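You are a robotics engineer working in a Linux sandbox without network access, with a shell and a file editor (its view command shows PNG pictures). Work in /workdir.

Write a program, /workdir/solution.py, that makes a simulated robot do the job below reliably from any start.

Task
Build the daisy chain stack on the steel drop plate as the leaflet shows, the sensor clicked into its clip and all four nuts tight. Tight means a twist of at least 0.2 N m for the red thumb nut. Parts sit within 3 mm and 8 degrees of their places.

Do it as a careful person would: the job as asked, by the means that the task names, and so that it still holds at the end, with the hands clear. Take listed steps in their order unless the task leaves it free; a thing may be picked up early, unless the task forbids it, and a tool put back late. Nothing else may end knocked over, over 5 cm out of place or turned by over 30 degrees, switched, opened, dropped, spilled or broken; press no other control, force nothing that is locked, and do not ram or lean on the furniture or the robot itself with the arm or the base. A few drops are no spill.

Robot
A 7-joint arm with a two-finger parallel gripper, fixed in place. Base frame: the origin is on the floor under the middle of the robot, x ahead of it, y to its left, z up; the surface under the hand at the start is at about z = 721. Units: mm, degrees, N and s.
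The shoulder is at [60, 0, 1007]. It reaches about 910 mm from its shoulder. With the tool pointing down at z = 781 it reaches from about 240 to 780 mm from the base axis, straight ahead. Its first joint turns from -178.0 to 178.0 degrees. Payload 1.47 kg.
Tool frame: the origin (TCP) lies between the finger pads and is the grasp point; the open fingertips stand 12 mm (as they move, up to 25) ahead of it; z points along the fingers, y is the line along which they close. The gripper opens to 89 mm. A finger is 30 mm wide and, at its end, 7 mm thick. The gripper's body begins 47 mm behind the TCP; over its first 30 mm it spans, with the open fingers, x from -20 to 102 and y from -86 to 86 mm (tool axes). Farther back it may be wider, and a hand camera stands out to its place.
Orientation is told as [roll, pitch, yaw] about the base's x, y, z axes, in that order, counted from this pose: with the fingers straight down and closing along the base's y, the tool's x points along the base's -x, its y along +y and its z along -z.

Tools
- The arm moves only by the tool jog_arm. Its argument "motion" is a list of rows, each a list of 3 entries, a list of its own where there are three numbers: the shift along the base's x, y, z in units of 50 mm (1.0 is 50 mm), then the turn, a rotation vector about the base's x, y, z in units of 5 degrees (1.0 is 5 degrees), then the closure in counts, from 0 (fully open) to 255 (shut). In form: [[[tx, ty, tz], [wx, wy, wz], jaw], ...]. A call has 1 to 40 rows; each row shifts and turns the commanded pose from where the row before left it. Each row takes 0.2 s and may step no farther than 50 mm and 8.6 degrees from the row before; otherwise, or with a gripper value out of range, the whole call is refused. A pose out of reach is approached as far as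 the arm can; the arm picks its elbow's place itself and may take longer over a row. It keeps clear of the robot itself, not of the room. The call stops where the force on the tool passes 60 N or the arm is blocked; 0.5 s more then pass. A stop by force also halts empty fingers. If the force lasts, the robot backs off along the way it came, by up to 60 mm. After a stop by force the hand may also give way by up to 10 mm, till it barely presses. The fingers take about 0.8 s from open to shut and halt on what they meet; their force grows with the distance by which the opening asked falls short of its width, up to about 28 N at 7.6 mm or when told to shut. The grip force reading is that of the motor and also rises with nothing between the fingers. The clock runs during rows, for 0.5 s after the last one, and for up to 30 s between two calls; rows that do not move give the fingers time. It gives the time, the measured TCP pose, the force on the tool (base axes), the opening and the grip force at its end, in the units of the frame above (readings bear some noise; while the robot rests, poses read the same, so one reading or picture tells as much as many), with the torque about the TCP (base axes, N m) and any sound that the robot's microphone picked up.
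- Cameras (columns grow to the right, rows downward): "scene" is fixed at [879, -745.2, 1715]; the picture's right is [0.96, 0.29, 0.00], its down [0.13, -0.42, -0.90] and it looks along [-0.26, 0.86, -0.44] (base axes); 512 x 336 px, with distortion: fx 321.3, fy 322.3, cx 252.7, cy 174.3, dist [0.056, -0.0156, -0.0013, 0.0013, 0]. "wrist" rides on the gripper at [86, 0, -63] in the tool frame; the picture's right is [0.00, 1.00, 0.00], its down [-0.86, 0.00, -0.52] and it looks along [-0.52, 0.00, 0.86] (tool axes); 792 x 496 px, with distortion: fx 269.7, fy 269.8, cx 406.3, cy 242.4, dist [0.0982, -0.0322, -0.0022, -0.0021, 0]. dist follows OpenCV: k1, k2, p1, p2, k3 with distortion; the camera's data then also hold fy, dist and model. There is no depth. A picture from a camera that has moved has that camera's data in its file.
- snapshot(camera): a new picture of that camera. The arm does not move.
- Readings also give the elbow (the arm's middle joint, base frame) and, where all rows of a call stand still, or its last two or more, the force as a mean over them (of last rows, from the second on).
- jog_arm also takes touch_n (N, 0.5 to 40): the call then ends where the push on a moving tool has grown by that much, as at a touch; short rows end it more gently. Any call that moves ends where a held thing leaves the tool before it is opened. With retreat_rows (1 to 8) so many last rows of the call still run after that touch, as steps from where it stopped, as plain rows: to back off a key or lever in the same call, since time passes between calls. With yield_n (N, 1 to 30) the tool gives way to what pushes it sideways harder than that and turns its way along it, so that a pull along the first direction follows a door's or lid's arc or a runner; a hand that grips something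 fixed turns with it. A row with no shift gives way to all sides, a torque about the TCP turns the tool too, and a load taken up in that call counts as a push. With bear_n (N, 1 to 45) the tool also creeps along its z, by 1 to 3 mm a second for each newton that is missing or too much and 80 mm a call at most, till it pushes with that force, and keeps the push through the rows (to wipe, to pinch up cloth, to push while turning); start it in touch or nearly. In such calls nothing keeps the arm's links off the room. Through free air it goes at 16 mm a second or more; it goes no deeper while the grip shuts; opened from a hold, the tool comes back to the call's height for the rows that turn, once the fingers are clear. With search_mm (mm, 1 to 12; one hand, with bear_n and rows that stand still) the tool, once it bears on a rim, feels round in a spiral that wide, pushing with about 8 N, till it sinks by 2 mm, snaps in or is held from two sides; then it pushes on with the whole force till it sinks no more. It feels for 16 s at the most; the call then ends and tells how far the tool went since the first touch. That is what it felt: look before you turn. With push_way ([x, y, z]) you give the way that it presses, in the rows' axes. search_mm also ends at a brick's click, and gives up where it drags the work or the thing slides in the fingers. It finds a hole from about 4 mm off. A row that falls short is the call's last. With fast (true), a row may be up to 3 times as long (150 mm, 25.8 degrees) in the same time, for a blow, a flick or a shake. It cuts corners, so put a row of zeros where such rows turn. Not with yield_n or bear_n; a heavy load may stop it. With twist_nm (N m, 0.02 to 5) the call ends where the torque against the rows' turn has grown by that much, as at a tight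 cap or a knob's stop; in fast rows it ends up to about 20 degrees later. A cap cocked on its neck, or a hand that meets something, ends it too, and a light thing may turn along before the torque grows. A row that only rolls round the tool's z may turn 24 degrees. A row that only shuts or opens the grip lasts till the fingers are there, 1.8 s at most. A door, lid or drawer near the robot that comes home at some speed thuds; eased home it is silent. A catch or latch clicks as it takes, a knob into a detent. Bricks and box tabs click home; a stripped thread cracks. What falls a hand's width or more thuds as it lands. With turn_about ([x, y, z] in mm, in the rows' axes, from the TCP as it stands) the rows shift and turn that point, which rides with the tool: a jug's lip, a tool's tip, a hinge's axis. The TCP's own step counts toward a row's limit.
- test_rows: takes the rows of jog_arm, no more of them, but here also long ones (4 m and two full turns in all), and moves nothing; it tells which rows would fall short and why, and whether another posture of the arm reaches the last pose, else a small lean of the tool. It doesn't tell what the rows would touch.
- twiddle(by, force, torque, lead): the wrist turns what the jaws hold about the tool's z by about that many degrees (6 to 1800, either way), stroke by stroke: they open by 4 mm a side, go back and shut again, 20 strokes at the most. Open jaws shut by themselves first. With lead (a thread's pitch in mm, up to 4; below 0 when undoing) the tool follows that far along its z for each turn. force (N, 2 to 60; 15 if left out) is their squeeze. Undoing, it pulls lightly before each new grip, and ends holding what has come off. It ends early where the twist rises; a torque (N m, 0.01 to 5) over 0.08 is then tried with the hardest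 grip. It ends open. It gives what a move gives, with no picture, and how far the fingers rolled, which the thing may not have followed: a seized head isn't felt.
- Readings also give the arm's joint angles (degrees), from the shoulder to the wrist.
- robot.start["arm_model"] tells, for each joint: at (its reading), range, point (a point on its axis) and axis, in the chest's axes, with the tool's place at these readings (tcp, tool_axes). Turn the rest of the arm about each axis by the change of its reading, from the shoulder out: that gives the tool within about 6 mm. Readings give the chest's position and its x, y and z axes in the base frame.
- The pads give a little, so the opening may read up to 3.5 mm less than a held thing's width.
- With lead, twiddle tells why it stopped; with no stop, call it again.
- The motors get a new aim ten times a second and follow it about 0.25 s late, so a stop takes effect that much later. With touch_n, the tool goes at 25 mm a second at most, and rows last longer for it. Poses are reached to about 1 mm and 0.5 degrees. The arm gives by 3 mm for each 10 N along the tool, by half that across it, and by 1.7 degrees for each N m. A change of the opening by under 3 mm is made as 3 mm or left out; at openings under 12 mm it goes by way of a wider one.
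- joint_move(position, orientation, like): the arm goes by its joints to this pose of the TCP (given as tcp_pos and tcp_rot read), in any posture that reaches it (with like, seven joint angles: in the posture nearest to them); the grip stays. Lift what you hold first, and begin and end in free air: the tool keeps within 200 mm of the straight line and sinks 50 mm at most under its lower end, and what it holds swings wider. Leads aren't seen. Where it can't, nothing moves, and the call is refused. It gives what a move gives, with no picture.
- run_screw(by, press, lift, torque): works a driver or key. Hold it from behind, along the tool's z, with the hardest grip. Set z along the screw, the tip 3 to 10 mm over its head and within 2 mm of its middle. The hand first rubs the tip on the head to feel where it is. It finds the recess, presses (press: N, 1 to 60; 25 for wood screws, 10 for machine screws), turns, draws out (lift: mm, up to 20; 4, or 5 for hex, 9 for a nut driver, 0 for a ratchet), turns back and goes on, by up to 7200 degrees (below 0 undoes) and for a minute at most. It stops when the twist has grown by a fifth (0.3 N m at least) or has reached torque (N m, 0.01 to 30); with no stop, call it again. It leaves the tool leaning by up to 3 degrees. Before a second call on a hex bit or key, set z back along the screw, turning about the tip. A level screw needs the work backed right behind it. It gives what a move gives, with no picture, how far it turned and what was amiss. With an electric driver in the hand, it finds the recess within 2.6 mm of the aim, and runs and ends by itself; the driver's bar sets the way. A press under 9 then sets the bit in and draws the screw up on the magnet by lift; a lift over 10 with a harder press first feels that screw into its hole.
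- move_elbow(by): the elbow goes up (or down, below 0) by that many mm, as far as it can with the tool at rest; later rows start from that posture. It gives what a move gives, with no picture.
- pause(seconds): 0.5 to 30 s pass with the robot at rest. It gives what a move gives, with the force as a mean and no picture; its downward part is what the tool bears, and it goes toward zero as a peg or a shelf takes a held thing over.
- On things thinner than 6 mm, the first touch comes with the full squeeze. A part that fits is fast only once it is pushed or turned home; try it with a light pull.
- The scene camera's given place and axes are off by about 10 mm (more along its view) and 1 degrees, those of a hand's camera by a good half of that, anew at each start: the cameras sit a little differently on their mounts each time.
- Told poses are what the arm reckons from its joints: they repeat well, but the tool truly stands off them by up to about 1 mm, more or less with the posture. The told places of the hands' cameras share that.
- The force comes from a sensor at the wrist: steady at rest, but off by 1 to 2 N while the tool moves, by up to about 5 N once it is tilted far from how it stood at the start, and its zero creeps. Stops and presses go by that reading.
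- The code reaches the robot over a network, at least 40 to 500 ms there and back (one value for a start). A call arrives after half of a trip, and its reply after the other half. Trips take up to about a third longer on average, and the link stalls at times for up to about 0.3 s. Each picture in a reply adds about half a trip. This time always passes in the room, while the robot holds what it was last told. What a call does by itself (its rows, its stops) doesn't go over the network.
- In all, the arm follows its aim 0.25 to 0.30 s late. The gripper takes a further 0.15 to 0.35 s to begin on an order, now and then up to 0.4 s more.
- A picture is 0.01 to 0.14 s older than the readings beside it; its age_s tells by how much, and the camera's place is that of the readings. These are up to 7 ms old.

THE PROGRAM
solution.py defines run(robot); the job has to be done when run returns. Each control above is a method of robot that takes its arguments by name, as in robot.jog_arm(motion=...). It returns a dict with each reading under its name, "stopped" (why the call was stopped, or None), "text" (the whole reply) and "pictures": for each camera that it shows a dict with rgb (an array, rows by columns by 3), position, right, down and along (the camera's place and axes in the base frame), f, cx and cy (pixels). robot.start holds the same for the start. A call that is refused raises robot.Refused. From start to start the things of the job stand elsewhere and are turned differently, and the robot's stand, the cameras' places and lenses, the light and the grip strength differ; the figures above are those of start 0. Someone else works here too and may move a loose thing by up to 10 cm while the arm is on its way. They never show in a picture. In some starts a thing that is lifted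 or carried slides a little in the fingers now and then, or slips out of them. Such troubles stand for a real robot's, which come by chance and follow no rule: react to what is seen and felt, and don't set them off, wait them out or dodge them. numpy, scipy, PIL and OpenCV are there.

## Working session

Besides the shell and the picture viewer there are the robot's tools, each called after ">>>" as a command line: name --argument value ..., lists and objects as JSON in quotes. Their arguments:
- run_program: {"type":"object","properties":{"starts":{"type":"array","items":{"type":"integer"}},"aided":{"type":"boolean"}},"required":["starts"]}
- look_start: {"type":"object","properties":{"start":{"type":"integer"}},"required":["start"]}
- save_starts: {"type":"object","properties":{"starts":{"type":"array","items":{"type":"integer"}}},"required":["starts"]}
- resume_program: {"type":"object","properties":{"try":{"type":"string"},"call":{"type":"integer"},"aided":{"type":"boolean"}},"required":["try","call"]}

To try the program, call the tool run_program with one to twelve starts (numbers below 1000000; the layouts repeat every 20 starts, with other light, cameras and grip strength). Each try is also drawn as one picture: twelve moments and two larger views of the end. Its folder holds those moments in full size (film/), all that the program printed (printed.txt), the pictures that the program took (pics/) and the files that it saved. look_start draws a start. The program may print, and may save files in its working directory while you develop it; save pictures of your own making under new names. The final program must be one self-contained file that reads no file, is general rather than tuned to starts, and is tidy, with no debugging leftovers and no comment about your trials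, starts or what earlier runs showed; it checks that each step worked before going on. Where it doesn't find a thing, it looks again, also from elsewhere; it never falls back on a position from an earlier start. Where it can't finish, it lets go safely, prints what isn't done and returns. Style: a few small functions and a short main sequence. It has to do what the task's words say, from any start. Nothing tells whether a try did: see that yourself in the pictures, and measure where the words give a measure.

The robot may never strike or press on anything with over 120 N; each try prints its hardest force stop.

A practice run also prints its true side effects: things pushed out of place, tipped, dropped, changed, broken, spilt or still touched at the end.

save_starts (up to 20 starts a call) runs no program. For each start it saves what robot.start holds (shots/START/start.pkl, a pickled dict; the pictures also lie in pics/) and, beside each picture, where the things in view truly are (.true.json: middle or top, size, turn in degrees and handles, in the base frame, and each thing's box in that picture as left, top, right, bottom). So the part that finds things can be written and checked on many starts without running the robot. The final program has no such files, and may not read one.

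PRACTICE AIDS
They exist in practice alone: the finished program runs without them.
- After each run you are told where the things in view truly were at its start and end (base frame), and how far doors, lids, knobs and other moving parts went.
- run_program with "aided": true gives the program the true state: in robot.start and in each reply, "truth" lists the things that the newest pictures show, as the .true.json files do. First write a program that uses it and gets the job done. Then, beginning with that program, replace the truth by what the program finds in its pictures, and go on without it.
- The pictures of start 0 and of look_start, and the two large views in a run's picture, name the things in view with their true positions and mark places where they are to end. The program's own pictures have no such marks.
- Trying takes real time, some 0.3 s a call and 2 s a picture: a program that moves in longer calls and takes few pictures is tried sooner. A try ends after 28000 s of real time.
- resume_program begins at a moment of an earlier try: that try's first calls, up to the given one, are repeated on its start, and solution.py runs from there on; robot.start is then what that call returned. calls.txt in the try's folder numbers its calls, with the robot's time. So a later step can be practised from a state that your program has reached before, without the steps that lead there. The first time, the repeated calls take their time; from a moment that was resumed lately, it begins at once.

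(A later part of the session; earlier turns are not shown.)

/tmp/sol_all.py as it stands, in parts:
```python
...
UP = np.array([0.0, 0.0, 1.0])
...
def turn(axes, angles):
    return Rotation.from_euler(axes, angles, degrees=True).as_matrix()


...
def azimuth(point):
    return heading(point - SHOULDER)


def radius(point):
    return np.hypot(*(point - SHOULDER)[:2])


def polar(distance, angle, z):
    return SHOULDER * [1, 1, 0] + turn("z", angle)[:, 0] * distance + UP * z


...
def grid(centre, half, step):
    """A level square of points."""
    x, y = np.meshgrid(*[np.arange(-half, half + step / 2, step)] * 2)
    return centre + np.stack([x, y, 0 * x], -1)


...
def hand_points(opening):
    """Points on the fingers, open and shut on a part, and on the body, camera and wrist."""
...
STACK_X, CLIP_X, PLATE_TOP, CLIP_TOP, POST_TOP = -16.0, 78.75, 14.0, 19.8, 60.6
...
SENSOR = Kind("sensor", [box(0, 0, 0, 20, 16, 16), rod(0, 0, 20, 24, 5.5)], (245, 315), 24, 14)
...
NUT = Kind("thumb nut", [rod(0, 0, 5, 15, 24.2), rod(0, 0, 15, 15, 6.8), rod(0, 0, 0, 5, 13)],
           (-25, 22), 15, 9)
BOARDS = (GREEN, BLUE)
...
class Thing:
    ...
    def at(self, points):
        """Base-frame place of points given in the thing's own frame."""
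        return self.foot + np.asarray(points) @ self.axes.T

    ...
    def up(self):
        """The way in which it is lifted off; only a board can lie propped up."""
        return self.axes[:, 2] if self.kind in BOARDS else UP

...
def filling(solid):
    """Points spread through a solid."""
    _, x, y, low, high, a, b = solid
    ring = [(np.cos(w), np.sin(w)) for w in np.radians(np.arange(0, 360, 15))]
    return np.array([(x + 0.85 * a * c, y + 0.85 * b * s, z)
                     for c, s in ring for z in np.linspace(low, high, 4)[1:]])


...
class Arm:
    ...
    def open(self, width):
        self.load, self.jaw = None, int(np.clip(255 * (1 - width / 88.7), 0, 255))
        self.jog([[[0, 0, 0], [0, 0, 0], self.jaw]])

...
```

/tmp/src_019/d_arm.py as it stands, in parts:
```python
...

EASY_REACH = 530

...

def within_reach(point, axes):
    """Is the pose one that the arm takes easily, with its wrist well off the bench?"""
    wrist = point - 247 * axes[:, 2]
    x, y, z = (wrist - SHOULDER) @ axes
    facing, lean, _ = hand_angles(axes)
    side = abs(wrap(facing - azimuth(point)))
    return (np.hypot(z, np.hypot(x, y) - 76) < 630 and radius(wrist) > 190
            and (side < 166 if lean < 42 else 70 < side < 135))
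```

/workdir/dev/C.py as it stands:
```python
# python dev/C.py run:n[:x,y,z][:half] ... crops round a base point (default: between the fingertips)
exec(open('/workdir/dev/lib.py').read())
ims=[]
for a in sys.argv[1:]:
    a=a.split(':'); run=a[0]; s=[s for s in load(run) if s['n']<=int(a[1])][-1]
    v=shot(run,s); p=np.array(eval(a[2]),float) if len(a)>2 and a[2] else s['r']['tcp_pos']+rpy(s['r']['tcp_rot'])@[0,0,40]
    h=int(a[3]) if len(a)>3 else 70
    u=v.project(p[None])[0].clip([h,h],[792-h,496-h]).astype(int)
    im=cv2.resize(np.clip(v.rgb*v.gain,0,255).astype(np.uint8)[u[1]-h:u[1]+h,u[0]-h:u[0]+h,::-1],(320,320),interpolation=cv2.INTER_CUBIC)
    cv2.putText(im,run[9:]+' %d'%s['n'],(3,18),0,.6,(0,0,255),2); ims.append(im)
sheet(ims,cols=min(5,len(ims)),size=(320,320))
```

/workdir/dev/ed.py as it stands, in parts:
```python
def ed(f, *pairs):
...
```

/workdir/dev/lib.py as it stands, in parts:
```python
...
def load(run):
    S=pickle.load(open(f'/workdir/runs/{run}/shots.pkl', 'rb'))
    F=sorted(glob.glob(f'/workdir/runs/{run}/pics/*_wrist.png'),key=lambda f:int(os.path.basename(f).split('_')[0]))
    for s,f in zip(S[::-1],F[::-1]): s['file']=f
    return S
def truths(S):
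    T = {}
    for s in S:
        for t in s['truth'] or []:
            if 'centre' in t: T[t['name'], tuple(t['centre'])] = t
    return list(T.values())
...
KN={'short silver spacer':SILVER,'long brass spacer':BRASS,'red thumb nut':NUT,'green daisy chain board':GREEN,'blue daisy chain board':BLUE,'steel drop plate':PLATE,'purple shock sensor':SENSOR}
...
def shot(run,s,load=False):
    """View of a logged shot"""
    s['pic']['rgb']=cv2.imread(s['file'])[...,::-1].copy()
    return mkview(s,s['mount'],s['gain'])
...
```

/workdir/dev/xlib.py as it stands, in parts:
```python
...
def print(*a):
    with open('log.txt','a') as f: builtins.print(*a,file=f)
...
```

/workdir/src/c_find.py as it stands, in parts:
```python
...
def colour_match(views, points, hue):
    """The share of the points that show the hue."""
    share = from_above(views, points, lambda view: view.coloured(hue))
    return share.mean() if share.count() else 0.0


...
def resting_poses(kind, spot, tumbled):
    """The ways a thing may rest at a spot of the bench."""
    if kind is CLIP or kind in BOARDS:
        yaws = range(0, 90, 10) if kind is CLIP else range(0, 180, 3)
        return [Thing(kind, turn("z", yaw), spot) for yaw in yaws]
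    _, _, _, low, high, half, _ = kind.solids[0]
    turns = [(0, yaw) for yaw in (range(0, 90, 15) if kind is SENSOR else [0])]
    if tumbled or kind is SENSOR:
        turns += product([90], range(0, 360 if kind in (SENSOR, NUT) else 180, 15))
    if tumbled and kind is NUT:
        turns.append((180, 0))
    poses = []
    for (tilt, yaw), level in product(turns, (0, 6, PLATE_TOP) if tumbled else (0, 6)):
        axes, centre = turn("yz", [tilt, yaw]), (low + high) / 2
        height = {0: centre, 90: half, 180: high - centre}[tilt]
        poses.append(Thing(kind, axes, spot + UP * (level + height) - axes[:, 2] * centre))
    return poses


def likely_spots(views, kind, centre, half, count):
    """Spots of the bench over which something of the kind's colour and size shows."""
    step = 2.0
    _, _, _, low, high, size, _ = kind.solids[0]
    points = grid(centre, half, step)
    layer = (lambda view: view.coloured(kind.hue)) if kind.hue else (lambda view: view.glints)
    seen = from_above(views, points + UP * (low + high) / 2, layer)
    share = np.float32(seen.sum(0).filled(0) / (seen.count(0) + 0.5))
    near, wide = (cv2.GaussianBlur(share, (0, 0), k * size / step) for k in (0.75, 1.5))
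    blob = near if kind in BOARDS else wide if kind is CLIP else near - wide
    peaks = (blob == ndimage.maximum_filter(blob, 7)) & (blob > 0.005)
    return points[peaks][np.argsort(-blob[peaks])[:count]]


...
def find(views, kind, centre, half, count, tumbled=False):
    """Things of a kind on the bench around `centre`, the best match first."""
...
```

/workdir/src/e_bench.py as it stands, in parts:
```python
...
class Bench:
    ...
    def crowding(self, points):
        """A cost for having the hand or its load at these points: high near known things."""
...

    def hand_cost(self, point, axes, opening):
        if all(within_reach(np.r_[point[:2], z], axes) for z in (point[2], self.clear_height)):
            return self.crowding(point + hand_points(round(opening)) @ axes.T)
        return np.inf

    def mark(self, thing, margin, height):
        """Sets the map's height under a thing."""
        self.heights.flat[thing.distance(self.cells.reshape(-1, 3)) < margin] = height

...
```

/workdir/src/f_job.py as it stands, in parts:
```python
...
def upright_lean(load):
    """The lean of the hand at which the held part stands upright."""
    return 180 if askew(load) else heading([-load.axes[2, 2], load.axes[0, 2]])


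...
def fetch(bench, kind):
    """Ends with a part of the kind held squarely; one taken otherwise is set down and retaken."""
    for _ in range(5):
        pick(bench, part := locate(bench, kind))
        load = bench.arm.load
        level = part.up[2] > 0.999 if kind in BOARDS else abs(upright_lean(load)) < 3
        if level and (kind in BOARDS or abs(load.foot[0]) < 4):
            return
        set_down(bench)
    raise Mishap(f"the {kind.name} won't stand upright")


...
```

```bash
cd /workdir; dev/M 021 | cut -c1-160; python dev/S.py 020 021 | cut -c1-260
```

```text
== 021_start73 done at: 240 278 401 562 643 814 858 889 930 972 1133 1280 1422 1569 1750 
  pick.grasp the sensor has moved @52
  INJECTED DROP silver @181
  pick.grasp the silver spacer has moved @202
  put_on.feel_way_in the silver spacer doesn't find its way in @314
  INJECTED DROP green @425
  INJECTED DROP brass @566
  INJECTED DROP blue @654
== 021_start74 done at: 252 303 341 420 465 593 637 672 709 760 804 963 1107 1299 1919 
  INJECTED DROP sensor @80
  INJECTED DROP green @308
  screw_down.start_thread the nut didn't take the thread @900
  put_on.line_up the thumb nut has slid in the fingers @931,962,993,1024
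  INJECTED DROP thumb @1051
  set_down.feel.move the arm didn't get where it was sent @1125
== 021_start75 done at: 236 283 328 376 426 524 579 621 662 781 849 1009 1173 1345 1516 
  INJECTED DROP green @253
== 021_start76 done at: 194 231 290 332 375 609 650 695 736 879 1074 1219 1358 1501 1646 
  INJECTED DROP silver @116
  INJECTED DROP green @235
  locate no loose green board was found @270
  INJECTED DROP blue @556
== 021_start77 done at: 208 261 312 349 386 576 646 683 718 758 894 1034 1161 1301 1433 
  INJECTED DROP green @258
  locate no loose green board was found @294
  INJECTED DROP brass @390
  INJECTED DROP blue @546
== 021_start78 done at: 228 275 316 357 441 491 546 586 635 716 907 1055 1272 1437 1595 
  put_on.line_up the brass spacer has slid in the fingers @403
  INJECTED DROP blue @464
  INJECTED DROP thumb @680,864
== 021_start79 done at: 187 216 300 374 409 579 676 720 755 791 842 983 1121 1310 1468 
  INJECTED DROP silver @118
  INJECTED DROP green @276
  INJECTED DROP thumb @764
== 021_start80 done at: 280 315 349 392 428 803 840 886 921 962 1128 1259 1442 1951 
  put_on.line_up the green board has slid in the fingers @316
  INJECTED DROP green @349
  put_on.line_up the green board has slid in the fingers @387,443
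  lower_home the green board didn't go home @488
  INJECTED DROP blue @677
  INJECTED DROP thumb @858
  put_on.line_up the thumb nut has slid in the fingers @972
  INJECTED DROP thumb @975
  put_on.line_up the thumb nut has slid in the fingers @1101
  screw_down.start_thread the nut didn't take the thread @1145
  locate no loose thumb nut was found @1474,1697,1920
  CRASH time cap @2003
sensor seat [0. 0. 0.] [0.39 0.41 0.41 0.42 0.42 0.42] last look [0.   0.38 0.38 0.4  0.43 0.43]
silver seat [0.04 0.06 0.13] [0.21 0.22 0.23 0.25 0.25 0.26] last look [-0.    0.03  0.03  0.06  0.09  0.09]
green seat [0.05 0.05 0.06] [0.57 0.61 0.64 0.65 0.65 0.66] last look [0.51 0.52 0.56 0.59 0.6  0.6 ]
brass seat [0. 0. 0.] [0.41 0.41 0.42 0.42 0.42 0.42] last look [0.1  0.2  0.39 0.41 0.45 0.46]
blue seat [0.02 0.03 0.12] [0.68 0.68 0.68 0.7  0.71 0.71] last look [0.66 0.67 0.71 0.71 0.71 0.72]
thumb seat [0. 0. 0.] [0.64 0.64 0.64 0.65 0.65 0.65] last look [0.26 0.27 0.28 0.28 0.29 0.3 ]
[(0.28, 'start79', '289'), (0.29, 'start48', '764'), (0.29, 'start71', '808'), (0.29, 'start72', '318'), (0.29, 'start73', '726'), (0.29, 'start75', '766')]
sensor first ok 8/16 sight diff [0.8 0.9 1.  1.2] s 0.31 0.37 off [0.29 0.01 0.03] [0.88 0.5  0.64] corr 0.07
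    15.1 14.8 17.0 17.6/15.1 17.8/17.5/18.5/18.8/17.5 16.9 17.6/15.2 17.9/15.7 14.8 17.4/15.2 15.4 17.6/15.7 15.6 18.7/15.0 18.3/15.4 15.9
silver first ok 50/57 sight diff [0.8 0.8 0.9 1.1] s 0.32 0.57 off [0.14 0.23 0.01] [1.01 0.52 0.64] corr -0.64
    [2, 2, 2, 2, 2, 2, 12]
green first ok 13/17 sight diff [1.1 1.5 2.2 2.6] s 0.31 0.33 off [-0.28 -0.01  0.65] [0.66 0.51 1.23] corr -0.18
    [3]
brass first ok 43/52 sight diff [0.8 0.8 1.7 4.1] s 0.27 0.3 off [0.37 0.12 0.15] [0.81 0.52 0.65] corr -0.13
    [2, 2, 2, 2, 2, 3, 5]
blue first ok 11/16 sight diff [0.8 1.9 3.  3.7] s 0.18 0.17 off [0.51 0.19 0.55] [0.61 0.59 0.95] corr -0.16
    [4, 5]
thumb first ok 30/37 sight diff [5.6 5.6 6.1 6.7] s 0.11 1.53 off [-0.17 -0.02 -0.43] [0.83 0.5  1.5 ] corr -0.05
    59.0 59.3 59.0 58.9 59.2 59.0 60.0 59.2     59.0 58.9 59.4 59.4 60.4 59.3 59.1 59.2 59.0 58.9 59.8 58.9 59.0 59.0 60.7 57.9 58.8 59.5 59.3 60.5 61.5/60.0   58.2 59.0
```

```bash
cd /workdir && W=190 dev/L 021_start74 880 935 | grep -v "follow_plate\|\.travel \[" | sed 's/J7 /J/' ; W=190 dev/L 021_start74 1100 1127 | grep "rate\|feel\|TEXT\|TRUE"
```

```text
880 1356 grasp.shut.open [387.2 292.5 741.4] [-0.1 0.1 -138.0] F [-0.5 -0.6 0.3] w 24.9 J4 
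881 1356 TRUE held off [-2.33 -0.32 -2.2 ] tilt 41
881 1356 > sight_load -2.7
884 1362 TRUE held off [-1.71 -0.41 -2.01] tilt 41
886 1365 line_up.travel {touch_n: 8} [452.9 372.0 815.8] [0.0 0.2 3.7] F [-0.7 -0.4 0.2] w 24.9 J-130 foot [39.82 -28.26 74.4 ] 
887 1365 TRUE held off [-1.82 -0.14 -2.81] tilt 41
887 1365 > line_up.sight_load -2.6
888 1366 line_up [453.0 372.0 809.4] [0.0 0.2 3.7] F [-0.4 -0.5 -0.2] w 24.9 J-129 foot [39.96 -28.29 68. ] 
889 1367 line_up [453.1 372.3 805.5] [0.0 0.2 3.7] F [-0.6 -0.4 -0.1] w 24.9 J-129 foot [39.8 -28.02 64.1 ] 
889 1367 > line_up steel [448.92 420.79 712.3 ] yaw -49.6 tilt 0.0/27 s=0.49
890 1369 feel_way_in.feel {touch_n: 4} [453.5 372.3 800.6] [0.0 0.1 3.6] F [1.1 -0.2 2.0] w 24.9 J-129 foot [40.09 -27.67 59.2 ] 
891 1374 screw_down.start_thread.roll {bear_n: 4} [453.5 372.1 797.8] [0.0 -0.2 74.4] F [-0.9 -0.2 4.1] w 23.5 J137 foot [39.82 -27.67 56.4 ] 
892 1375 screw_down.start_thread.feel {touch_n: 10} [453.9 371.9 797.8] [-0.3 0.1 74.3] F [-0.6 -0.5 4.0] w 23.5 J138 foot [40.45 -27.53 56.4 ] 
893 1378 screw_down.start_thread.feel {touch_n: 3} [452.7 372.1 798.9] [-0.2 0.3 74.6] F [-0.6 -0.8 -0.2] w 23.5 J138 foot [39.53 -28.43 57.5 ] 
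894 1379 screw_down.start_thread.feel {touch_n: 3} [453.0 372.3 797.6] [-0.2 0.3 74.6] F [-0.5 -0.4 0.7] w 23.5 J138 foot [39.57 -28.07 56.2 ] STOP 5: touch
895 1385 screw_down.start_thread.roll [453.3 372.3 797.8] [0.2 -0.1 12.2] F [0.4 -0.2 1.8] w 23.5 J-134 foot [39.88 -27.67 56.4 ] 
896 1391 screw_down.start_thread.roll {bear_n: 4} [453.0 372.4 797.6] [-0.2 -0.2 77.6] F [-0.9 -0.1 4.3] w 23.5 J136 foot [39.33 -27.81 56.2 ] 
897 1392 screw_down.start_thread.feel {touch_n: 10} [453.1 372.2 797.6] [-0.2 -0.2 77.5] F [-1.0 -0.6 2.9] w 23.5 J136 foot [39.55 -27.86 56.2 ] 
898 1394 screw_down.start_thread.feel {touch_n: 3} [453.0 371.8 799.7] [-0.2 -0.2 77.6] F [-0.9 -0.5 0.3] w 23.5 J136 foot [39.79 -28.2 58.3 ] 
899 1396 screw_down.start_thread.feel {touch_n: 3} [453.1 372.2 797.7] [-0.2 -0.2 77.6] F [-0.7 -0.4 0.9] w 23.5 J136 foot [39.55 -27.86 56.3 ] STOP 6: touch
900 1401 screw_down.start_thread.roll [453.2 372.6 797.9] [0.0 0.0 13.8] F [0.4 -0.4 1.7] w 23.5 J-134 foot [39.65 -27.64 56.5 ] 
900 1401 MISHAP screw_down.start_thread the nut didnt take the thread
901 1404 recover.feel {touch_n: 9} [452.7 371.9 827.9] [0.0 0.1 13.9] F [-0.5 -0.5 0.2] w 23.5 J-136 foot [39.83 -28.52 86.5 ] 
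904 1412 recover.set_down.travel {touch_n: 8} [319.6 404.0 757.1] [0.0 0.3 -122.4] F [-0.7 -0.5 0.2] w 23.5 J9 foot [-70.88 -109.6 15.7 ] 
905 1416 recover.set_down.feel {touch_n: 3} [319.8 404.2 739.9] [0.0 0.3 -122.4] F [-0.5 -0.5 0.6] w 23.5 J10 foot [-70.91 -109.32 -1.5 ] STOP 14: touch
906 1417 recover.set_down.open [319.7 404.2 739.9] [0.0 0.3 -122.4] F [-0.4 -0.5 0.8] w 40.0 J10 
912 1424 > on_seat.rate thumb [451.78 371.4 771.55] yaw -49.5 tilt 0.0/29 s=0.00 loc [38.56 -29.16 59.25]
917 1429 > look_closely.search.find thumb nut: thumb [319.26 400.83 712.3 ] yaw -0.0 tilt 0.0/170 s=0.37
917 1429 > look_closely.search.find thumb nut: thumb [319.26 400.83 712.3 ] yaw -0.0 tilt 0.0/170 s=0.37
917 1429 > look_closely.search.find thumb nut: thumb [380.26 455.85 765.5 ] yaw 0.0 tilt 0.0/-25 s=0.61
919 1432 grasp.open [356.4 377.5 827.0] [0.1 -0.1 -122.9] F [-0.8 -1.0 0.3] w 40.3 J0 
921 1436 grasp.travel {touch_n: 8} [319.5 400.6 769.4] [0.1 -0.1 -122.9] F [-0.5 -0.2 0.5] w 40.3 J9 
922 1436 > grasp.rate thumb [320.32 401.33 712.3 ] yaw -0.0 tilt 0.0/-131 s=0.28 loc [-69.54 -109.74 -0. ]
923 1439 grasp {touch_n: 4} [320.8 401.8 741.7] [0.1 -0.1 -123.0] F [-0.6 -0.5 0.5] w 40.3 J11 
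924 1441 grasp.shut.open [320.8 401.9 741.6] [0.1 -0.1 -123.0] F [-0.7 -0.5 0.6] w 23.5 J11 
925 1441 TRUE held off [-1.25 0.33 -3.2 ] tilt 41
925 1441 > sight_load 3.8
928 1446 TRUE held off [-2.06 0.66 -2.8 ] tilt 41
930 1449 line_up.travel {touch_n: 8} [453.4 372.6 816.0] [0.0 -0.1 3.4] F [-0.5 -0.4 0.1] w 23.5 J-124 foot [40.22 -27.53 74.4 ] 
931 1449 TRUE held off [-1.84 0.25 -3.8 ] tilt 41
931 1449 > line_up.sight_load -1.5
931 1449 MISHAP line_up the thumb nut has slid in the fingers
932 1450 recover.feel {touch_n: 9} [453.0 372.9 827.9] [0.0 -0.1 3.4] F [-0.4 -0.4 0.1] w 23.5 J-125 foot [39.73 -27.64 86.3 ] 
935 1458 recover.set_down.travel {touch_n: 8} [248.7 404.3 757.6] [-0.1 -0.1 -115.3] F [-0.7 -0.2 0.5] w 23.5 J12 foot [-116.73 -164.33 16. ] 
1104 1704 set_down.feel {touch_n: 3} [354.2 358.3 744.2] [-0.2 34.9 168.9] F [-0.7 -1.0 0.8] w 15.1 J7 136 foot [-8.12 -98.6 12.2 ] STOP 14: touch
1117 1723 > grasp.rate thumb [367.94 364.42 724.4 ] yaw -100.1 tilt 90.0/-101 s=0.59 loc [-9.55 -98.37 12.1 ]
1120 1728 TRUE held off [0.54 -0.56 -0.94] tilt 90
1125 1746 set_down.feel {touch_n: 3} [178.0 546.1 739.9] [2.6 64.6 -7.5] F [-0.4 -0.4 0.3] w 24.4 J7 -96 foot [-287.92 -139.66 8.28] STOP 14: the arm was blocked (forearm on something outsid
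1125 1746 MISHAP set_down.feel the arm didnt get where it was sent
1125 1746 TEXT time: 1746.5 | tcp_pos: [178.0 546.1 739.9] | tcp_rot: [2.6 64.6 -7.5] | force: [-0.4 -0.4 0.3] | torque: [0.04 -0.03 -0.09] | grip_width: 24.4 | finger_force: 22.9 | joint an
1126 1753 recover.feel {touch_n: 9} [178.7 546.2 825.9] [2.4 64.6 -7.7] F [-0.6 -0.5 -0.1] Tz -0.12 w 24.4 J7 -90 foot [-287.52 -139.07 94.28] 
```

```bash
cd /workdir && W=170 dev/L 021_start80 955 1200 | grep "grasp.rate\|grasp.shut\|set_down.feel\|MISHAP\|sight_load\|TRUE\|start_thread\|feel_way" | sed 's/J7 /J/'
```

```text
963 1459 > grasp.rate thumb [568.18 243.67 726.9 ] yaw 0.0 tilt 0.0/7 s=0.62 loc [249.47 37.04 6. ]
965 1463 grasp.shut.open [568.3 244.1 756.5] [-0.3 0.2 175.7] F [-0.5 1.5 2.8] w 24.1 J23 
966 1463 TRUE held off [-0.2 1.23 -0.61] tilt 1
966 1463 > sight_load 0.4
969 1472 TRUE held off [-0.83 -0.66 -1.2 ] tilt 0
972 1474 TRUE held off [-0.98 -0.83 -1.3 ] tilt 0
972 1474 > line_up.sight_load 1.8
972 1474 MISHAP line_up the thumb nut has slid in the fingers
976 1489 MISHAP recover.set_down.travel.__init__ the thumb nut slipped out of the fingers
1019 1550 > grasp.rate thumb [401.96 302.23 749.9 ] yaw -180.0 tilt 180.0/-154 s=0.48 loc [88.25 -32.83 29. ]
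1021 1555 grasp.shut.open [402.4 302.4 763.7] [-0.2 0.1 -138.5] F [-0.3 0.7 0.7] w 24.4 J13 
1022 1555 TRUE held off [-0.82 0.86 -0.61] tilt 180
1022 1555 > sight_load 0.5
1027 1567 set_down.feel {touch_n: 3} [329.6 275.1 750.6] [-0.3 -37.7 137.6] F [-0.5 1.1 0.7] w 24.4 J38 foot [45.4 -102.26 19.05] STOP 14: touch
1040 1585 > grasp.rate thumb [312.9 290.95 735.9 ] yaw 180.0 tilt 180.0/-158 s=0.48 loc [31.16 -102.12 15. ]
1042 1589 grasp.shut.open [307.1 294.6 751.6] [0.0 30.1 154.2] F [-0.3 0.7 0.2] w 24.1 J108 
1043 1589 TRUE held off [1.1 0.24 -0.04] tilt 180
1043 1589 > sight_load 0.5
1046 1593 MISHAP set_down.travel.__init__ the thumb nut slipped out of the fingers
1067 1616 > grasp.rate thumb [602.58 133.26 720.9 ] yaw 0.0 tilt 0.0/-162 s=0.62 loc [350.07 -19.57 0. ]
1069 1620 grasp.shut.open [602.4 133.4 750.4] [-0.2 0.0 -166.1] F [-0.5 0.8 0.7] w 24.4 J3 
1070 1620 TRUE held off [-0.62 0.37 -0.6 ] tilt 0
1070 1620 > sight_load 0.1
1092 1651 > grasp.rate thumb [346.05 264.06 720.9 ] yaw 0.0 tilt 0.0/-17 s=0.31 loc [73.19 -99.43 0. ]
1094 1655 grasp.shut.open [346.1 264.1 749.8] [-0.1 -0.1 -137.2] F [-0.6 0.8 0.7] w 23.1 J7 
1095 1655 TRUE held off [1.48 2.81 -3.61] tilt 51
1095 1655 > sight_load -5.3
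1098 1662 TRUE held off [1.67 0.98 -3.61] tilt 51
1101 1664 TRUE held off [1.07 0.34 -3.1 ] tilt 51
1101 1664 > line_up.sight_load 1.4
1101 1664 MISHAP line_up the thumb nut has slid in the fingers
1106 1679 recover.set_down.feel {touch_n: 3} [439.3 91.0 749.9] [-0.2 0.0 -166.4] F [-0.9 0.8 1.1] w 23.1 J4 foot [260.84 -161.36 0.1 ] STOP 14: touch
1123 1699 > grasp.rate thumb [439.39 89.39 720.9 ] yaw 0.0 tilt 0.0/-32 s=0.33 loc [261.18 -163.38 0. ]
1125 1703 grasp.shut.open [438.6 90.2 750.3] [0.1 -0.1 -166.8] F [-0.2 0.8 0.6] w 23.7 J5 
1126 1703 TRUE held off [1.28 2.66 -3.6 ] tilt 48
1126 1703 > sight_load 1.5
1129 1711 TRUE held off [1.01 0.83 -4.51] tilt 54
1132 1713 TRUE held off [1.3 0.62 -4.61] tilt 54
1132 1713 > line_up.sight_load 2.2
1135 1717 feel_way_in.feel {touch_n: 4} [288.7 415.5 808.5] [0.2 -0.4 21.1] F [-0.8 0.4 0.3] w 22.8 J-127 foot [-71.93 -28.76 58.2 ] 
1136 1723 screw_down.start_thread.roll {bear_n: 4} [289.8 415.5 806.0] [0.0 -0.2 94.0] F [0.9 0.8 3.3] w 14.8 J146 foot [-70.51 -28.04 55.7 ] 
1137 1724 screw_down.start_thread.feel {touch_n: 10} [289.5 415.4 806.0] [-0.1 -0.2 93.9] F [1.3 1.0 2.9] w 14.8 J146 foot [-70.63 -28.28 55.7 ] 
1138 1726 screw_down.start_thread.feel {touch_n: 3} [288.9 415.6 808.4] [0.0 -0.2 94.0] F [-0.8 0.7 0.3] w 14.8 J146 foot [-71.23 -28.58 58.1 ] 
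1139 1728 screw_down.start_thread.feel {touch_n: 3} [289.2 415.7 806.0] [0.0 -0.2 94.0] F [-0.6 0.7 0.8] w 14.8 J146 foot [-71.08 -28.3 55.7 ] STOP 7: touch
1140 1734 screw_down.start_thread.roll [289.1 415.2 806.5] [0.0 -0.2 40.3] F [-0.3 0.9 0.2] w 14.8 J-143 foot [-71.22 -28.89 56.2 ] 
1141 1740 screw_down.start_thread.roll {bear_n: 4} [289.6 415.1 806.0] [0.1 0.1 96.8] F [0.1 0.7 3.6] w 14.8 J144 foot [-70.28 -28.59 55.7 ] 
1142 1741 screw_down.start_thread.feel {touch_n: 10} [289.3 415.0 806.0] [0.0 0.0 96.7] F [1.0 0.8 3.1] w 14.8 J144 foot [-70.44 -28.79 55.7 ] 
1143 1743 screw_down.start_thread.feel {touch_n: 3} [288.7 415.8 808.7] [0.1 0.1 96.8] F [-1.0 1.0 0.3] w 14.8 J144 foot [-71.41 -28.69 58.4 ] 
1144 1745 screw_down.start_thread.feel {touch_n: 3} [289.0 415.7 806.1] [0.2 0.1 96.8] F [-0.6 0.7 1.3] w 14.8 J144 foot [-71.16 -28.6 55.8 ] STOP 6: touch
1145 1751 screw_down.start_thread.roll [289.2 415.7 806.4] [0.2 -0.1 41.2] F [-0.9 -0.3 1.9] w 14.8 J-143 foot [-71.59 -28.5 56.1 ] 
1145 1751 MISHAP screw_down.start_thread the nut didnt take the thread
1150 1766 recover.set_down.feel {touch_n: 3} [294.7 307.7 746.2] [0.2 0.0 -127.2] F [-0.8 0.8 1.5] w 14.8 J14 foot [6.72 -102.15 -4.1 ] STOP 14: touch
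1167 1786 > grasp.rate thumb [305.35 308.74 733. ] yaw -27.9 tilt 90.0/143 s=0.51 loc [13.91 -94.84 12.1 ]
1169 1790 grasp.shut.open [289.1 320.7 755.4] [0.0 -25.2 -35.8] F [-0.7 1.0 1.6] w 24.1 J-36 
1170 1790 TRUE held off [0.22 -0.45 -0.05] tilt 90
1170 1790 > sight_load 0.1
1175 1802 set_down.feel {touch_n: 3} [197.0 590.8 745.5] [0.0 64.9 -10.7] F [-1.0 1.0 0.8] w 24.1 J-119 foot [-277.27 23.53 4.39] STOP 14: touch
1188 1824 > grasp.rate thumb [175.36 593.96 720.9 ] yaw -0.0 tilt 0.0/-1 s=0.60 loc [-276.45 23.21 -0. ]
1190 1828 grasp.shut.open [175.5 592.9 749.7] [-0.1 -0.2 154.1] F [-0.7 0.5 0.7] w 24.4 J104 
1191 1828 TRUE held off [1.07 -0.27 -0.6 ] tilt 0
1191 1828 > sight_load -0.4
1194 1837 TRUE held off [-1.45 -1.07 -0.1 ] tilt 0
1197 1839 TRUE held off [-0.87 -0.69 -0.3 ] tilt 0
1197 1839 > line_up.sight_load 0.4
1200 1843 feel_way_in.feel {touch_n: 4} [287.3 415.8 808.7] [-0.1 0.1 21.1] F [-1.0 -0.1 0.7] w 24.1 J-132 foot [-72.17 -29.52 59. ] STOP 6: touch
```

```bash
cd /workdir && grep "^1125 " runs/021_start74/log.txt | grep TEXT | cut -c1-900; W=190 dev/L 021_start74 804 880 | grep "grasp.rate\|TRUE\|set_down.feel\|look_closely.search.find thumb nut: " | tail -12; python - <<'EOF'
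exec(open('/workdir/dev/lib.py').read())
from collections import Counter
C=Counter(); ex={}
for f in glob.glob('/workdir/shots/*/pics/*.true.json')+glob.glob('/workdir/shots/*/*.true.json'):
    T=json.load(open(f)); T=T if isinstance(T,list) else T.get('things',T)
    for t in T:
        if t['name'] in KN and t.get('tilt',0)>3: ex.setdefault((t['name'],t['tilt']),set()).add(f.split('/')[3])
for d in sorted(glob.glob('/workdir/runs/0[12]*')):
    try: S=pickle.load(open(d+'/shots.pkl','rb'))[:15]
    except Exception: continue
    for s in S:
        for t in s['truth'] or []:
            if t['name'] in KN and t.get('tilt',0)>3: ex.setdefault((t['name'],t['tilt']),set()).add(d.split('start')[1])
for k,v in sorted(ex.items()): print(k,sorted(v))
st=pickle.load(open('/workdir/shots/0/start.pkl','rb')); print(st['arm_model'])
EOF
```

```text
1125 1746    TEXT time: 1746.5 | tcp_pos: [178.0, 546.1, 739.9] | tcp_rot: [2.6, 64.6, -7.5] | force: [-0.4, -0.4, 0.3] | torque: [0.04, -0.03, -0.09] | grip_width: 24.4 | finger_force: 22.9 | joint angles: [9.0, 101.3, 78.5, 83.7, -33.0, 70.9, -96.4] | elbow: [334.0, 95.9, 938.9] | joints allow a turn about the tool's z of: [310.0, -80.0] | the forearm leant on something, up to 44 N | chest position: [-0.2, -0.1, 1007.1] | chest axes: [[1.0, 0.0, 0.0001], [0.0, 1.0, 0.0001], [-0.0001, -0.0001, 1.0]] | hardest press of base, trunk or arm so far: 36 N | stops so far: 1 | stopped in row 14: the arm was blocked (forearm on something outside); the commanded pose is now the measured one
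852 1308 > look_closely.search.find thumb nut: thumb [688.55 343.65 733.3 ] yaw -180.0 tilt 180.0/13 s=0.46
857 1316 > grasp.rate thumb [689.11 343.53 733.3 ] yaw -180.0 tilt 180.0/-157 s=0.39 loc [212.81 133.05 21. ]
860 1321 TRUE held off [-2.25 1.08 3.1 ] tilt 42
865 1336 set_down.feel {touch_n: 3} [353.3 322.8 742.7] [-0.3 -37.8 -45.0] F [-0.4 -0.8 0.6] w 23.2 J7 -31 foot [23.99 -135.16 18. ] STOP 13: touch
873 1346 > look_closely.search.find thumb nut: thumb [385.29 292.41 712.3 ] yaw 0.0 tilt 0.0/169 s=0.36
873 1346 > look_closely.search.find thumb nut: thumb [385.29 292.41 712.3 ] yaw 0.0 tilt 0.0/169 s=0.36
873 1346 > look_closely.search.find thumb nut: 
878 1352 > grasp.rate thumb [386.92 292.3 712.3 ] yaw -0.0 tilt 0.0/169 s=0.29 loc [55.95 -130.28 -0. ]
('purple shock sensor', 90) ['0', '1', '10', '100', '101', '102', '104', '105', '106', '107', '108', '109', '11', '110', '111', '112', '113', '114', '115', '116', '117', '118', '119', '12', '13', '14', '16', '18', '19', '2', '24', '25', '27', '28', '29', '3', '30', '32', '33', '35', '36', '37', '38', '39', '4', '41', '42', '43', '44', '45', '46', '47', '48', '49', '5', '50', '51', '52', '53', '55', '56', '57', '58', '6', '60', '61', '62', '63', '64', '65', '66', '69', '7', '70', '71', '72', '73', '74', '75', '76', '77', '78', '79', '8', '80', '9']
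('red thumb nut', 4) ['103', '112', '119', '12', '19', '3', '32', '39', '43', '52', '63', '72', '79']
('red thumb nut', 41) ['14']
('red thumb nut', 42) ['74']
('red thumb nut', 90) ['114']
{'at': [65.66, -16.29, 3.2, 118.98, 0.96, 77.26, -111.52], 'range': [[-175.0, 175.0], [-116.0, 118.0], [-175.0, 175.0], [-3.0, 181.0], [-175.0, 175.0], [-95.0, 178.0], [-175.0, 175.0]], 'point': [[60.0, 0.0, 0.0], [60.0, 0.0, 0.0], [26.1, -74.9, 281.2], [44.2, -27.8, 295.9], [171.6, 299.4, 296.2], [171.6, 299.4, 296.2], [199.3, 370.2, 199.2]], 'axis': [[0.0, 0.0, 1.0], [-0.9112, 0.4121, 0.0], [-0.1156, -0.2556, 0.9599], [-0.9318, 0.3627, -0.0156], [0.357, 0.9078, -0.2201], [-0.9306, 0.3661, 0.0008], [-0.0006, 0.0007, -1.0]], 'slides': [False, False, False, False, False, False, False], 'tcp': [199.3, 370.3, 49.4], 'tool_axes': [[-1.0, -0.0008, 0.0006], [-0.0008, 1.0, 0.0007], [-0.0006, 0.0007, -1.0]]}
```

```bash
cd /workdir && W=170 dev/L 021_start80 1250 1480 | grep "grasp.rate\|grasp.shut\|set_down.feel\|MISHAP\|find thumb nut: t" | sed 's/J7 /J/' | head -14; python dev/C.py 021_start80:1320:405,312,745:50 021_start80:1475:405,312,745:50  021_start80:1480:405,312,745:50 021_start80:1092 021_start74:922
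```

```text
1281 1981 > take_stock.find thumb nut: thumb [406.29 313.77 726.9 ] yaw -0.0 tilt 0.0/-78 s=0.38
1281 1981 > take_stock.search.find thumb nut: thumb [405.16 312.46 734.9 ] yaw -0.0 tilt 0.0/-133 s=0.49
1281 1981 > take_stock.search.find thumb nut: thumb [288.59 415.41 774.1 ] yaw -0.0 tilt 0.0/-15 s=0.72 | thumb [409.51 380.61 774.1 ] yaw -0.0 tilt 0.0/-76 s=0.70 | thum
1285 1994 > look_closely.search.find thumb nut: thumb [409.49 380.72 774.1 ] yaw 0.0 tilt 0.0/147 s=0.68 | thumb [288.46 415.39 774.1 ] yaw 0.0 tilt 0.0/133 s=0.64
1285 1994 > look_closely.search.find thumb nut: thumb [409.49 380.72 774.1 ] yaw 0.0 tilt 0.0/147 s=0.68 | thumb [288.46 415.39 774.1 ] yaw 0.0 tilt 0.0/133 s=0.64
1308 2020 > take_stock.find thumb nut: thumb [406.14 312.99 726.9 ] yaw 0.0 tilt 0.0/36 s=0.35
1308 2020 > take_stock.search.find thumb nut: thumb [405.43 312.57 734.9 ] yaw 0.0 tilt 0.0/-175 s=0.48
1308 2020 > take_stock.search.find thumb nut: thumb [328.06 457.85 774.1 ] yaw 0.0 tilt 0.0/141 s=0.68 | thumb [409.39 381.14 774.1 ] yaw -0.0 tilt 0.0/122 s=0.68 | thumb
1312 2031 > look_closely.search.find thumb nut: thumb [409.7 380.59 774.1 ] yaw -0.0 tilt 0.0/155 s=0.67 | thumb [288.55 415.32 774.1 ] yaw 0.0 tilt 0.0/115 s=0.65
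1312 2031 > look_closely.search.find thumb nut: thumb [409.7 380.59 774.1 ] yaw -0.0 tilt 0.0/155 s=0.67 | thumb [288.55 415.32 774.1 ] yaw 0.0 tilt 0.0/115 s=0.65
1335 2058 > take_stock.find thumb nut: thumb [404.37 314.59 726.9 ] yaw 0.0 tilt 0.0/-88 s=0.34
1335 2058 > take_stock.search.find thumb nut: thumb [405.54 312.43 734.9 ] yaw 0.0 tilt 0.0/-164 s=0.50
1335 2058 > take_stock.search.find thumb nut: thumb [328.18 457.65 774.1 ] yaw -0.0 tilt 0.0/-15 s=0.71 | thumb [288.41 415.53 774.1 ] yaw -0.0 tilt 0.0/1 s=0.70 | thumb 
1339 2068 > look_closely.search.find thumb nut: thumb [409.65 380.81 774.1 ] yaw 0.0 tilt 0.0/162 s=0.67 | thumb [288.49 415.56 774.1 ] yaw 0.0 tilt 0.0/126 s=0.64
```

View /tmp/a.png

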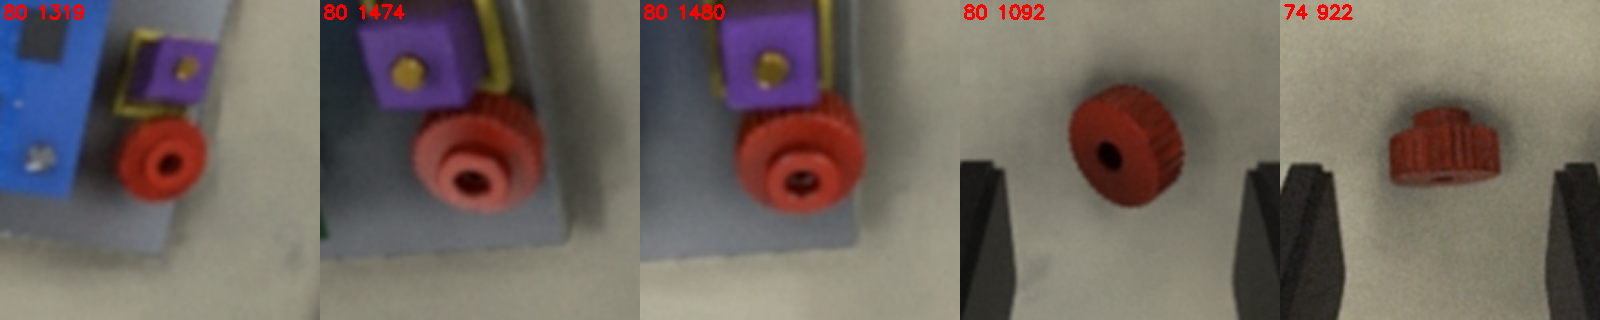

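```bash
cd /workdir && grep -l "leant\|hardest press" runs/*/log.txt; grep -h "hardest" runs/02*/printed.txt runs/02*/calls.txt 2>/dev/null | sort | uniq -c | head -3; cat > /tmp/e15.py <<'EOF'
exec(open('/workdir/dev/ed.py').read())
ed('src/c_find.py',
('    _, _, _, low, high, half, _ = kind.solids[0]\n    turns','def likely_spots'),'''    turns = [(0, yaw) for yaw in (range(0, 90, 15) if kind is SENSOR else [0])]
    if tumbled or kind is SENSOR:
        turns += product([90], range(0, 360 if kind in (SENSOR, NUT) else 180, 15))
    if tumbled and kind is NUT:
        turns += [(180, 0), *product([42], range(0, 360, 15))]
    poses, centre = [], np.mean(kind.solids[0][3:5])
    for (tilt, yaw), level in product(turns, (0, 6, PLATE_TOP) if tumbled else (0, 6)):
        axes = turn("yz", [tilt, yaw])
        lowest = min(axes[2] @ [half, 0, z - centre]
                     for *_, low, high, half, _ in kind.solids for z in (low, high))
        poses.append(Thing(kind, axes, spot + UP * (level - lowest) - axes[:, 2] * centre))
    return poses


''')
ed('src/e_bench.py',('    def hand_cost','    def mark'),'''    def hand_cost(self, point, axes, opening):
        if not all(within_reach(np.r_[point[:2], z], axes) for z in (point[2], self.clear_height)):
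            return np.inf
        cost = self.crowding(point + hand_points(round(opening)) @ axes.T)
        return cost + (self.crowding(forearm_points(point, axes)) if axes[2, 2] > -0.7 else 0)

''')
ed('src/d_arm.py','''def within_reach(''','''def forearm_points(point, axes):
    """Points on the forearm's underside, which comes low when the hand leans far."""
    wrist = point - HAND_LENGTH * axes[:, 2]
    return grid(polar(radius(wrist) - 70, azimuth(wrist), wrist[2] - 100), 110, 10).reshape(-1, 3)


def within_reach(''','point - 247 *','point - HAND_LENGTH *','EASY_REACH = 530','EASY_REACH, HAND_LENGTH = 530, 247')
ed('src/f_job.py',('        level = part.up[2]','            return\n        set_down'),'''        square = kind in BOARDS or abs(upright_lean(load)) < 3 and abs(load.foot[0]) < 4
        if square and part.axes[2, 2] > 0.999:
''')
EOF
python /tmp/e15.py; sh dev/mk.sh; cat > /tmp/tn2.py <<'EOF'
exec(open('/workdir/dev/lib.py').read())
from multiprocessing import Pool
def least_score(views,t):
    t.share=colour_match(views,t.at(filling(NUT.solids[0])),NUT.hue); return .2
def one(a):
    run,n=a; S=[s for s in load(run) if s['n']<=n]; last=load(run)[-1]
    sw='sweep' in S[-1]['name']; S=S[-10:] if sw else S[-2:]
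    for s in S: s['mount']=last['mount']; s['gain']=last['gain']
    V=[shot(run,s) for s in S]; T=truths(S); out=[]
    c=polar(480,45,last['z']) if sw else np.r_[np.mean([s['r']['tcp_pos'] for s in S],0)[:2],last['z']]
    for f in find(V,NUT,c,560 if sw else 200,13 if sw else 8,True):
        u=min(T,key=lambda u:np.linalg.norm(f.middle-u['centre'])); d=np.linalg.norm(f.middle-u['centre']); ok='nut' in u['name'] and d<10
        out.append((run[4:],n,sw,u['tilt'] if ok else -1,round(np.degrees(np.arccos(np.clip(f.axes[2,2],-1,1)))),round(f.score,2),round(f.share,2),u['name'][:9],round(d)))
    return out
J=[('021_start74',n) for n in (852,873,917,948)]+[('021_start80',n) for n in (1014,1035,1087,1118,1162,1285,1312,1339,1281)]
for d in sorted(glob.glob('/workdir/runs/021*')+glob.glob('/workdir/runs/016*')+glob.glob('/workdir/runs/*_start14')+glob.glob('/workdir/runs/*_start114')):
    run=os.path.basename(d)
    try: S=load(run); S[-1]['mount']
    except Exception: continue
    J.append((run,S[9]['n'])); J+=[(run,s['n']) for s in S if 'look_closely' in s['name']][-7::2]
with Pool(4) as p: R=sum(p.map(one,sorted(set(J))),[])
for r in R:
    if r[3]>5 or (r[3]>=0 and r[4]>5): print(*r)
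print('upright',np.percentile([r[5:7] for r in R if 0<=r[3]<5],[0,5,50],axis=0).T)
for r in sorted((r for r in R if r[3]<0),key=lambda r:-r[5])[:22]: print(*r)
print('false shares',sorted((float(r[6]),float(r[5])) for r in R if r[3]<0 and r[5]>.27)[-12:])
EOF
python /tmp/tn2.py
```

```text
runs/021_start74/log.txtmultiprocessing.pool.RemoteTraceback: 
"""
Traceback (most recent call last):
  File "/tmp/tn2.py", line 12, in one
    u=min(T,key=lambda u:np.linalg.norm(f.middle-u['centre'])); d=np.linalg.norm(f.middle-u['centre']); ok='nut' in u['name'] and d<10
ValueError: min() iterable argument is empty
"""

The above exception was the direct cause of the following exception:

Traceback (most recent call last):
  File "/tmp/tn2.py", line 21, in <module>
    with Pool(4) as p: R=sum(p.map(one,sorted(set(J))),[])
                             ~~~~~^^^^^^^^^^^^^^^^^^^^
ValueError: min() iterable argument is empty
```

```bash
cd /workdir && sed -i 's/T=truths(S); out=\[\]/T=truths(S); out=[]\n    if not T: return []/' /tmp/tn2.py && time python /tmp/tn2.py
```

```text
start114 22 True 90 90 0.57 0.99 red thumb 1
start70 804 False 90 90 0.5 1.0 red thumb 0
start70 901 False 90 90 0.57 1.0 red thumb 0
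start74 22 True 42 42 0.58 1.0 red thumb 1
start74 852 False 42 42 0.63 1.0 red thumb 1
start74 873 False 40 42 0.5 1.0 red thumb 1
start74 917 False 41 42 0.51 1.0 red thumb 1
start74 948 False 41 42 0.49 1.0 red thumb 1
start74 1091 False 90 90 0.51 1.0 red thumb 1
start74 1112 False 90 90 0.52 1.0 red thumb 1
start80 1014 False 180 180 0.61 1.0 red thumb 1
start80 1087 False 40 42 0.63 1.0 red thumb 0
start80 1087 False 167 180 0.47 1.0 red thumb 3
start80 1118 False 41 42 0.65 1.0 red thumb 0
start80 1162 False 90 90 0.51 0.97 red thumb 0
start80 1162 False 167 180 0.38 0.83 red thumb 3
start80 1281 True 167 0 0.49 0.93 red thumb 3
start80 1285 False 167 180 0.44 0.94 red thumb 3
start80 1312 False 167 180 0.41 0.95 red thumb 3
start80 1339 False 167 180 0.42 0.94 red thumb 3
start80 1893 False 167 180 0.42 0.94 red thumb 3
start80 1920 False 167 180 0.42 0.94 red thumb 3
start80 1954 False 167 180 0.43 0.94 red thumb 3
start80 1981 False 167 180 0.44 0.94 red thumb 3
upright [[0.5  0.64 0.71]
 [0.83 0.98 1.  ]]
start47 954 False -1 90 0.49 1.0 red banan 6
start47 925 False -1 90 0.48 1.0 red banan 12
start47 867 False -1 90 0.47 1.0 red banan 6
start47 896 False -1 90 0.45 1.0 red banan 6
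start49 736 False -1 42 0.4 0.97 red banan 107
start49 714 False -1 90 0.38 0.52 daisy cha 127
start78 22 True -1 42 0.38 1.0 black ban 247
start75 771 False -1 90 0.36 0.91 red banan 8
start78 668 False -1 90 0.36 0.96 red banan 9
start38 22 True -1 42 0.35 0.95 black ban 250
start38 856 False -1 90 0.35 0.87 red banan 9
start46 22 True -1 42 0.34 0.88 red banan 11
start73 907 False -1 90 0.34 1.0 red banan 6
start75 685 False -1 90 0.34 0.92 red banan 6
start77 869 False -1 90 0.34 0.8 red banan 8
start49 22 True -1 42 0.33 0.94 black ban 193
start74 852 False -1 42 0.33 0.92 red banan 14
start39 22 True -1 42 0.32 0.9 yellow te 316
start47 22 True -1 42 0.32 0.64 black ban 245
start74 852 False -1 42 0.32 0.92 red banan 13
start75 685 False -1 42 0.32 0.56 red banan 4
start48 22 True -1 42 0.31 0.78 yellow ba 250
false shares [(0.94, 0.33), (0.95, 0.35), (0.96, 0.36), (0.97, 0.4), (0.98, 0.28), (1.0, 0.31), (1.0, 0.34), (1.0, 0.38), (1.0, 0.45), (1.0, 0.47), (1.0, 0.48), (1.0, 0.49)]
real	2m32.535s
user	4m50.294s
sys	0m1.278s
```

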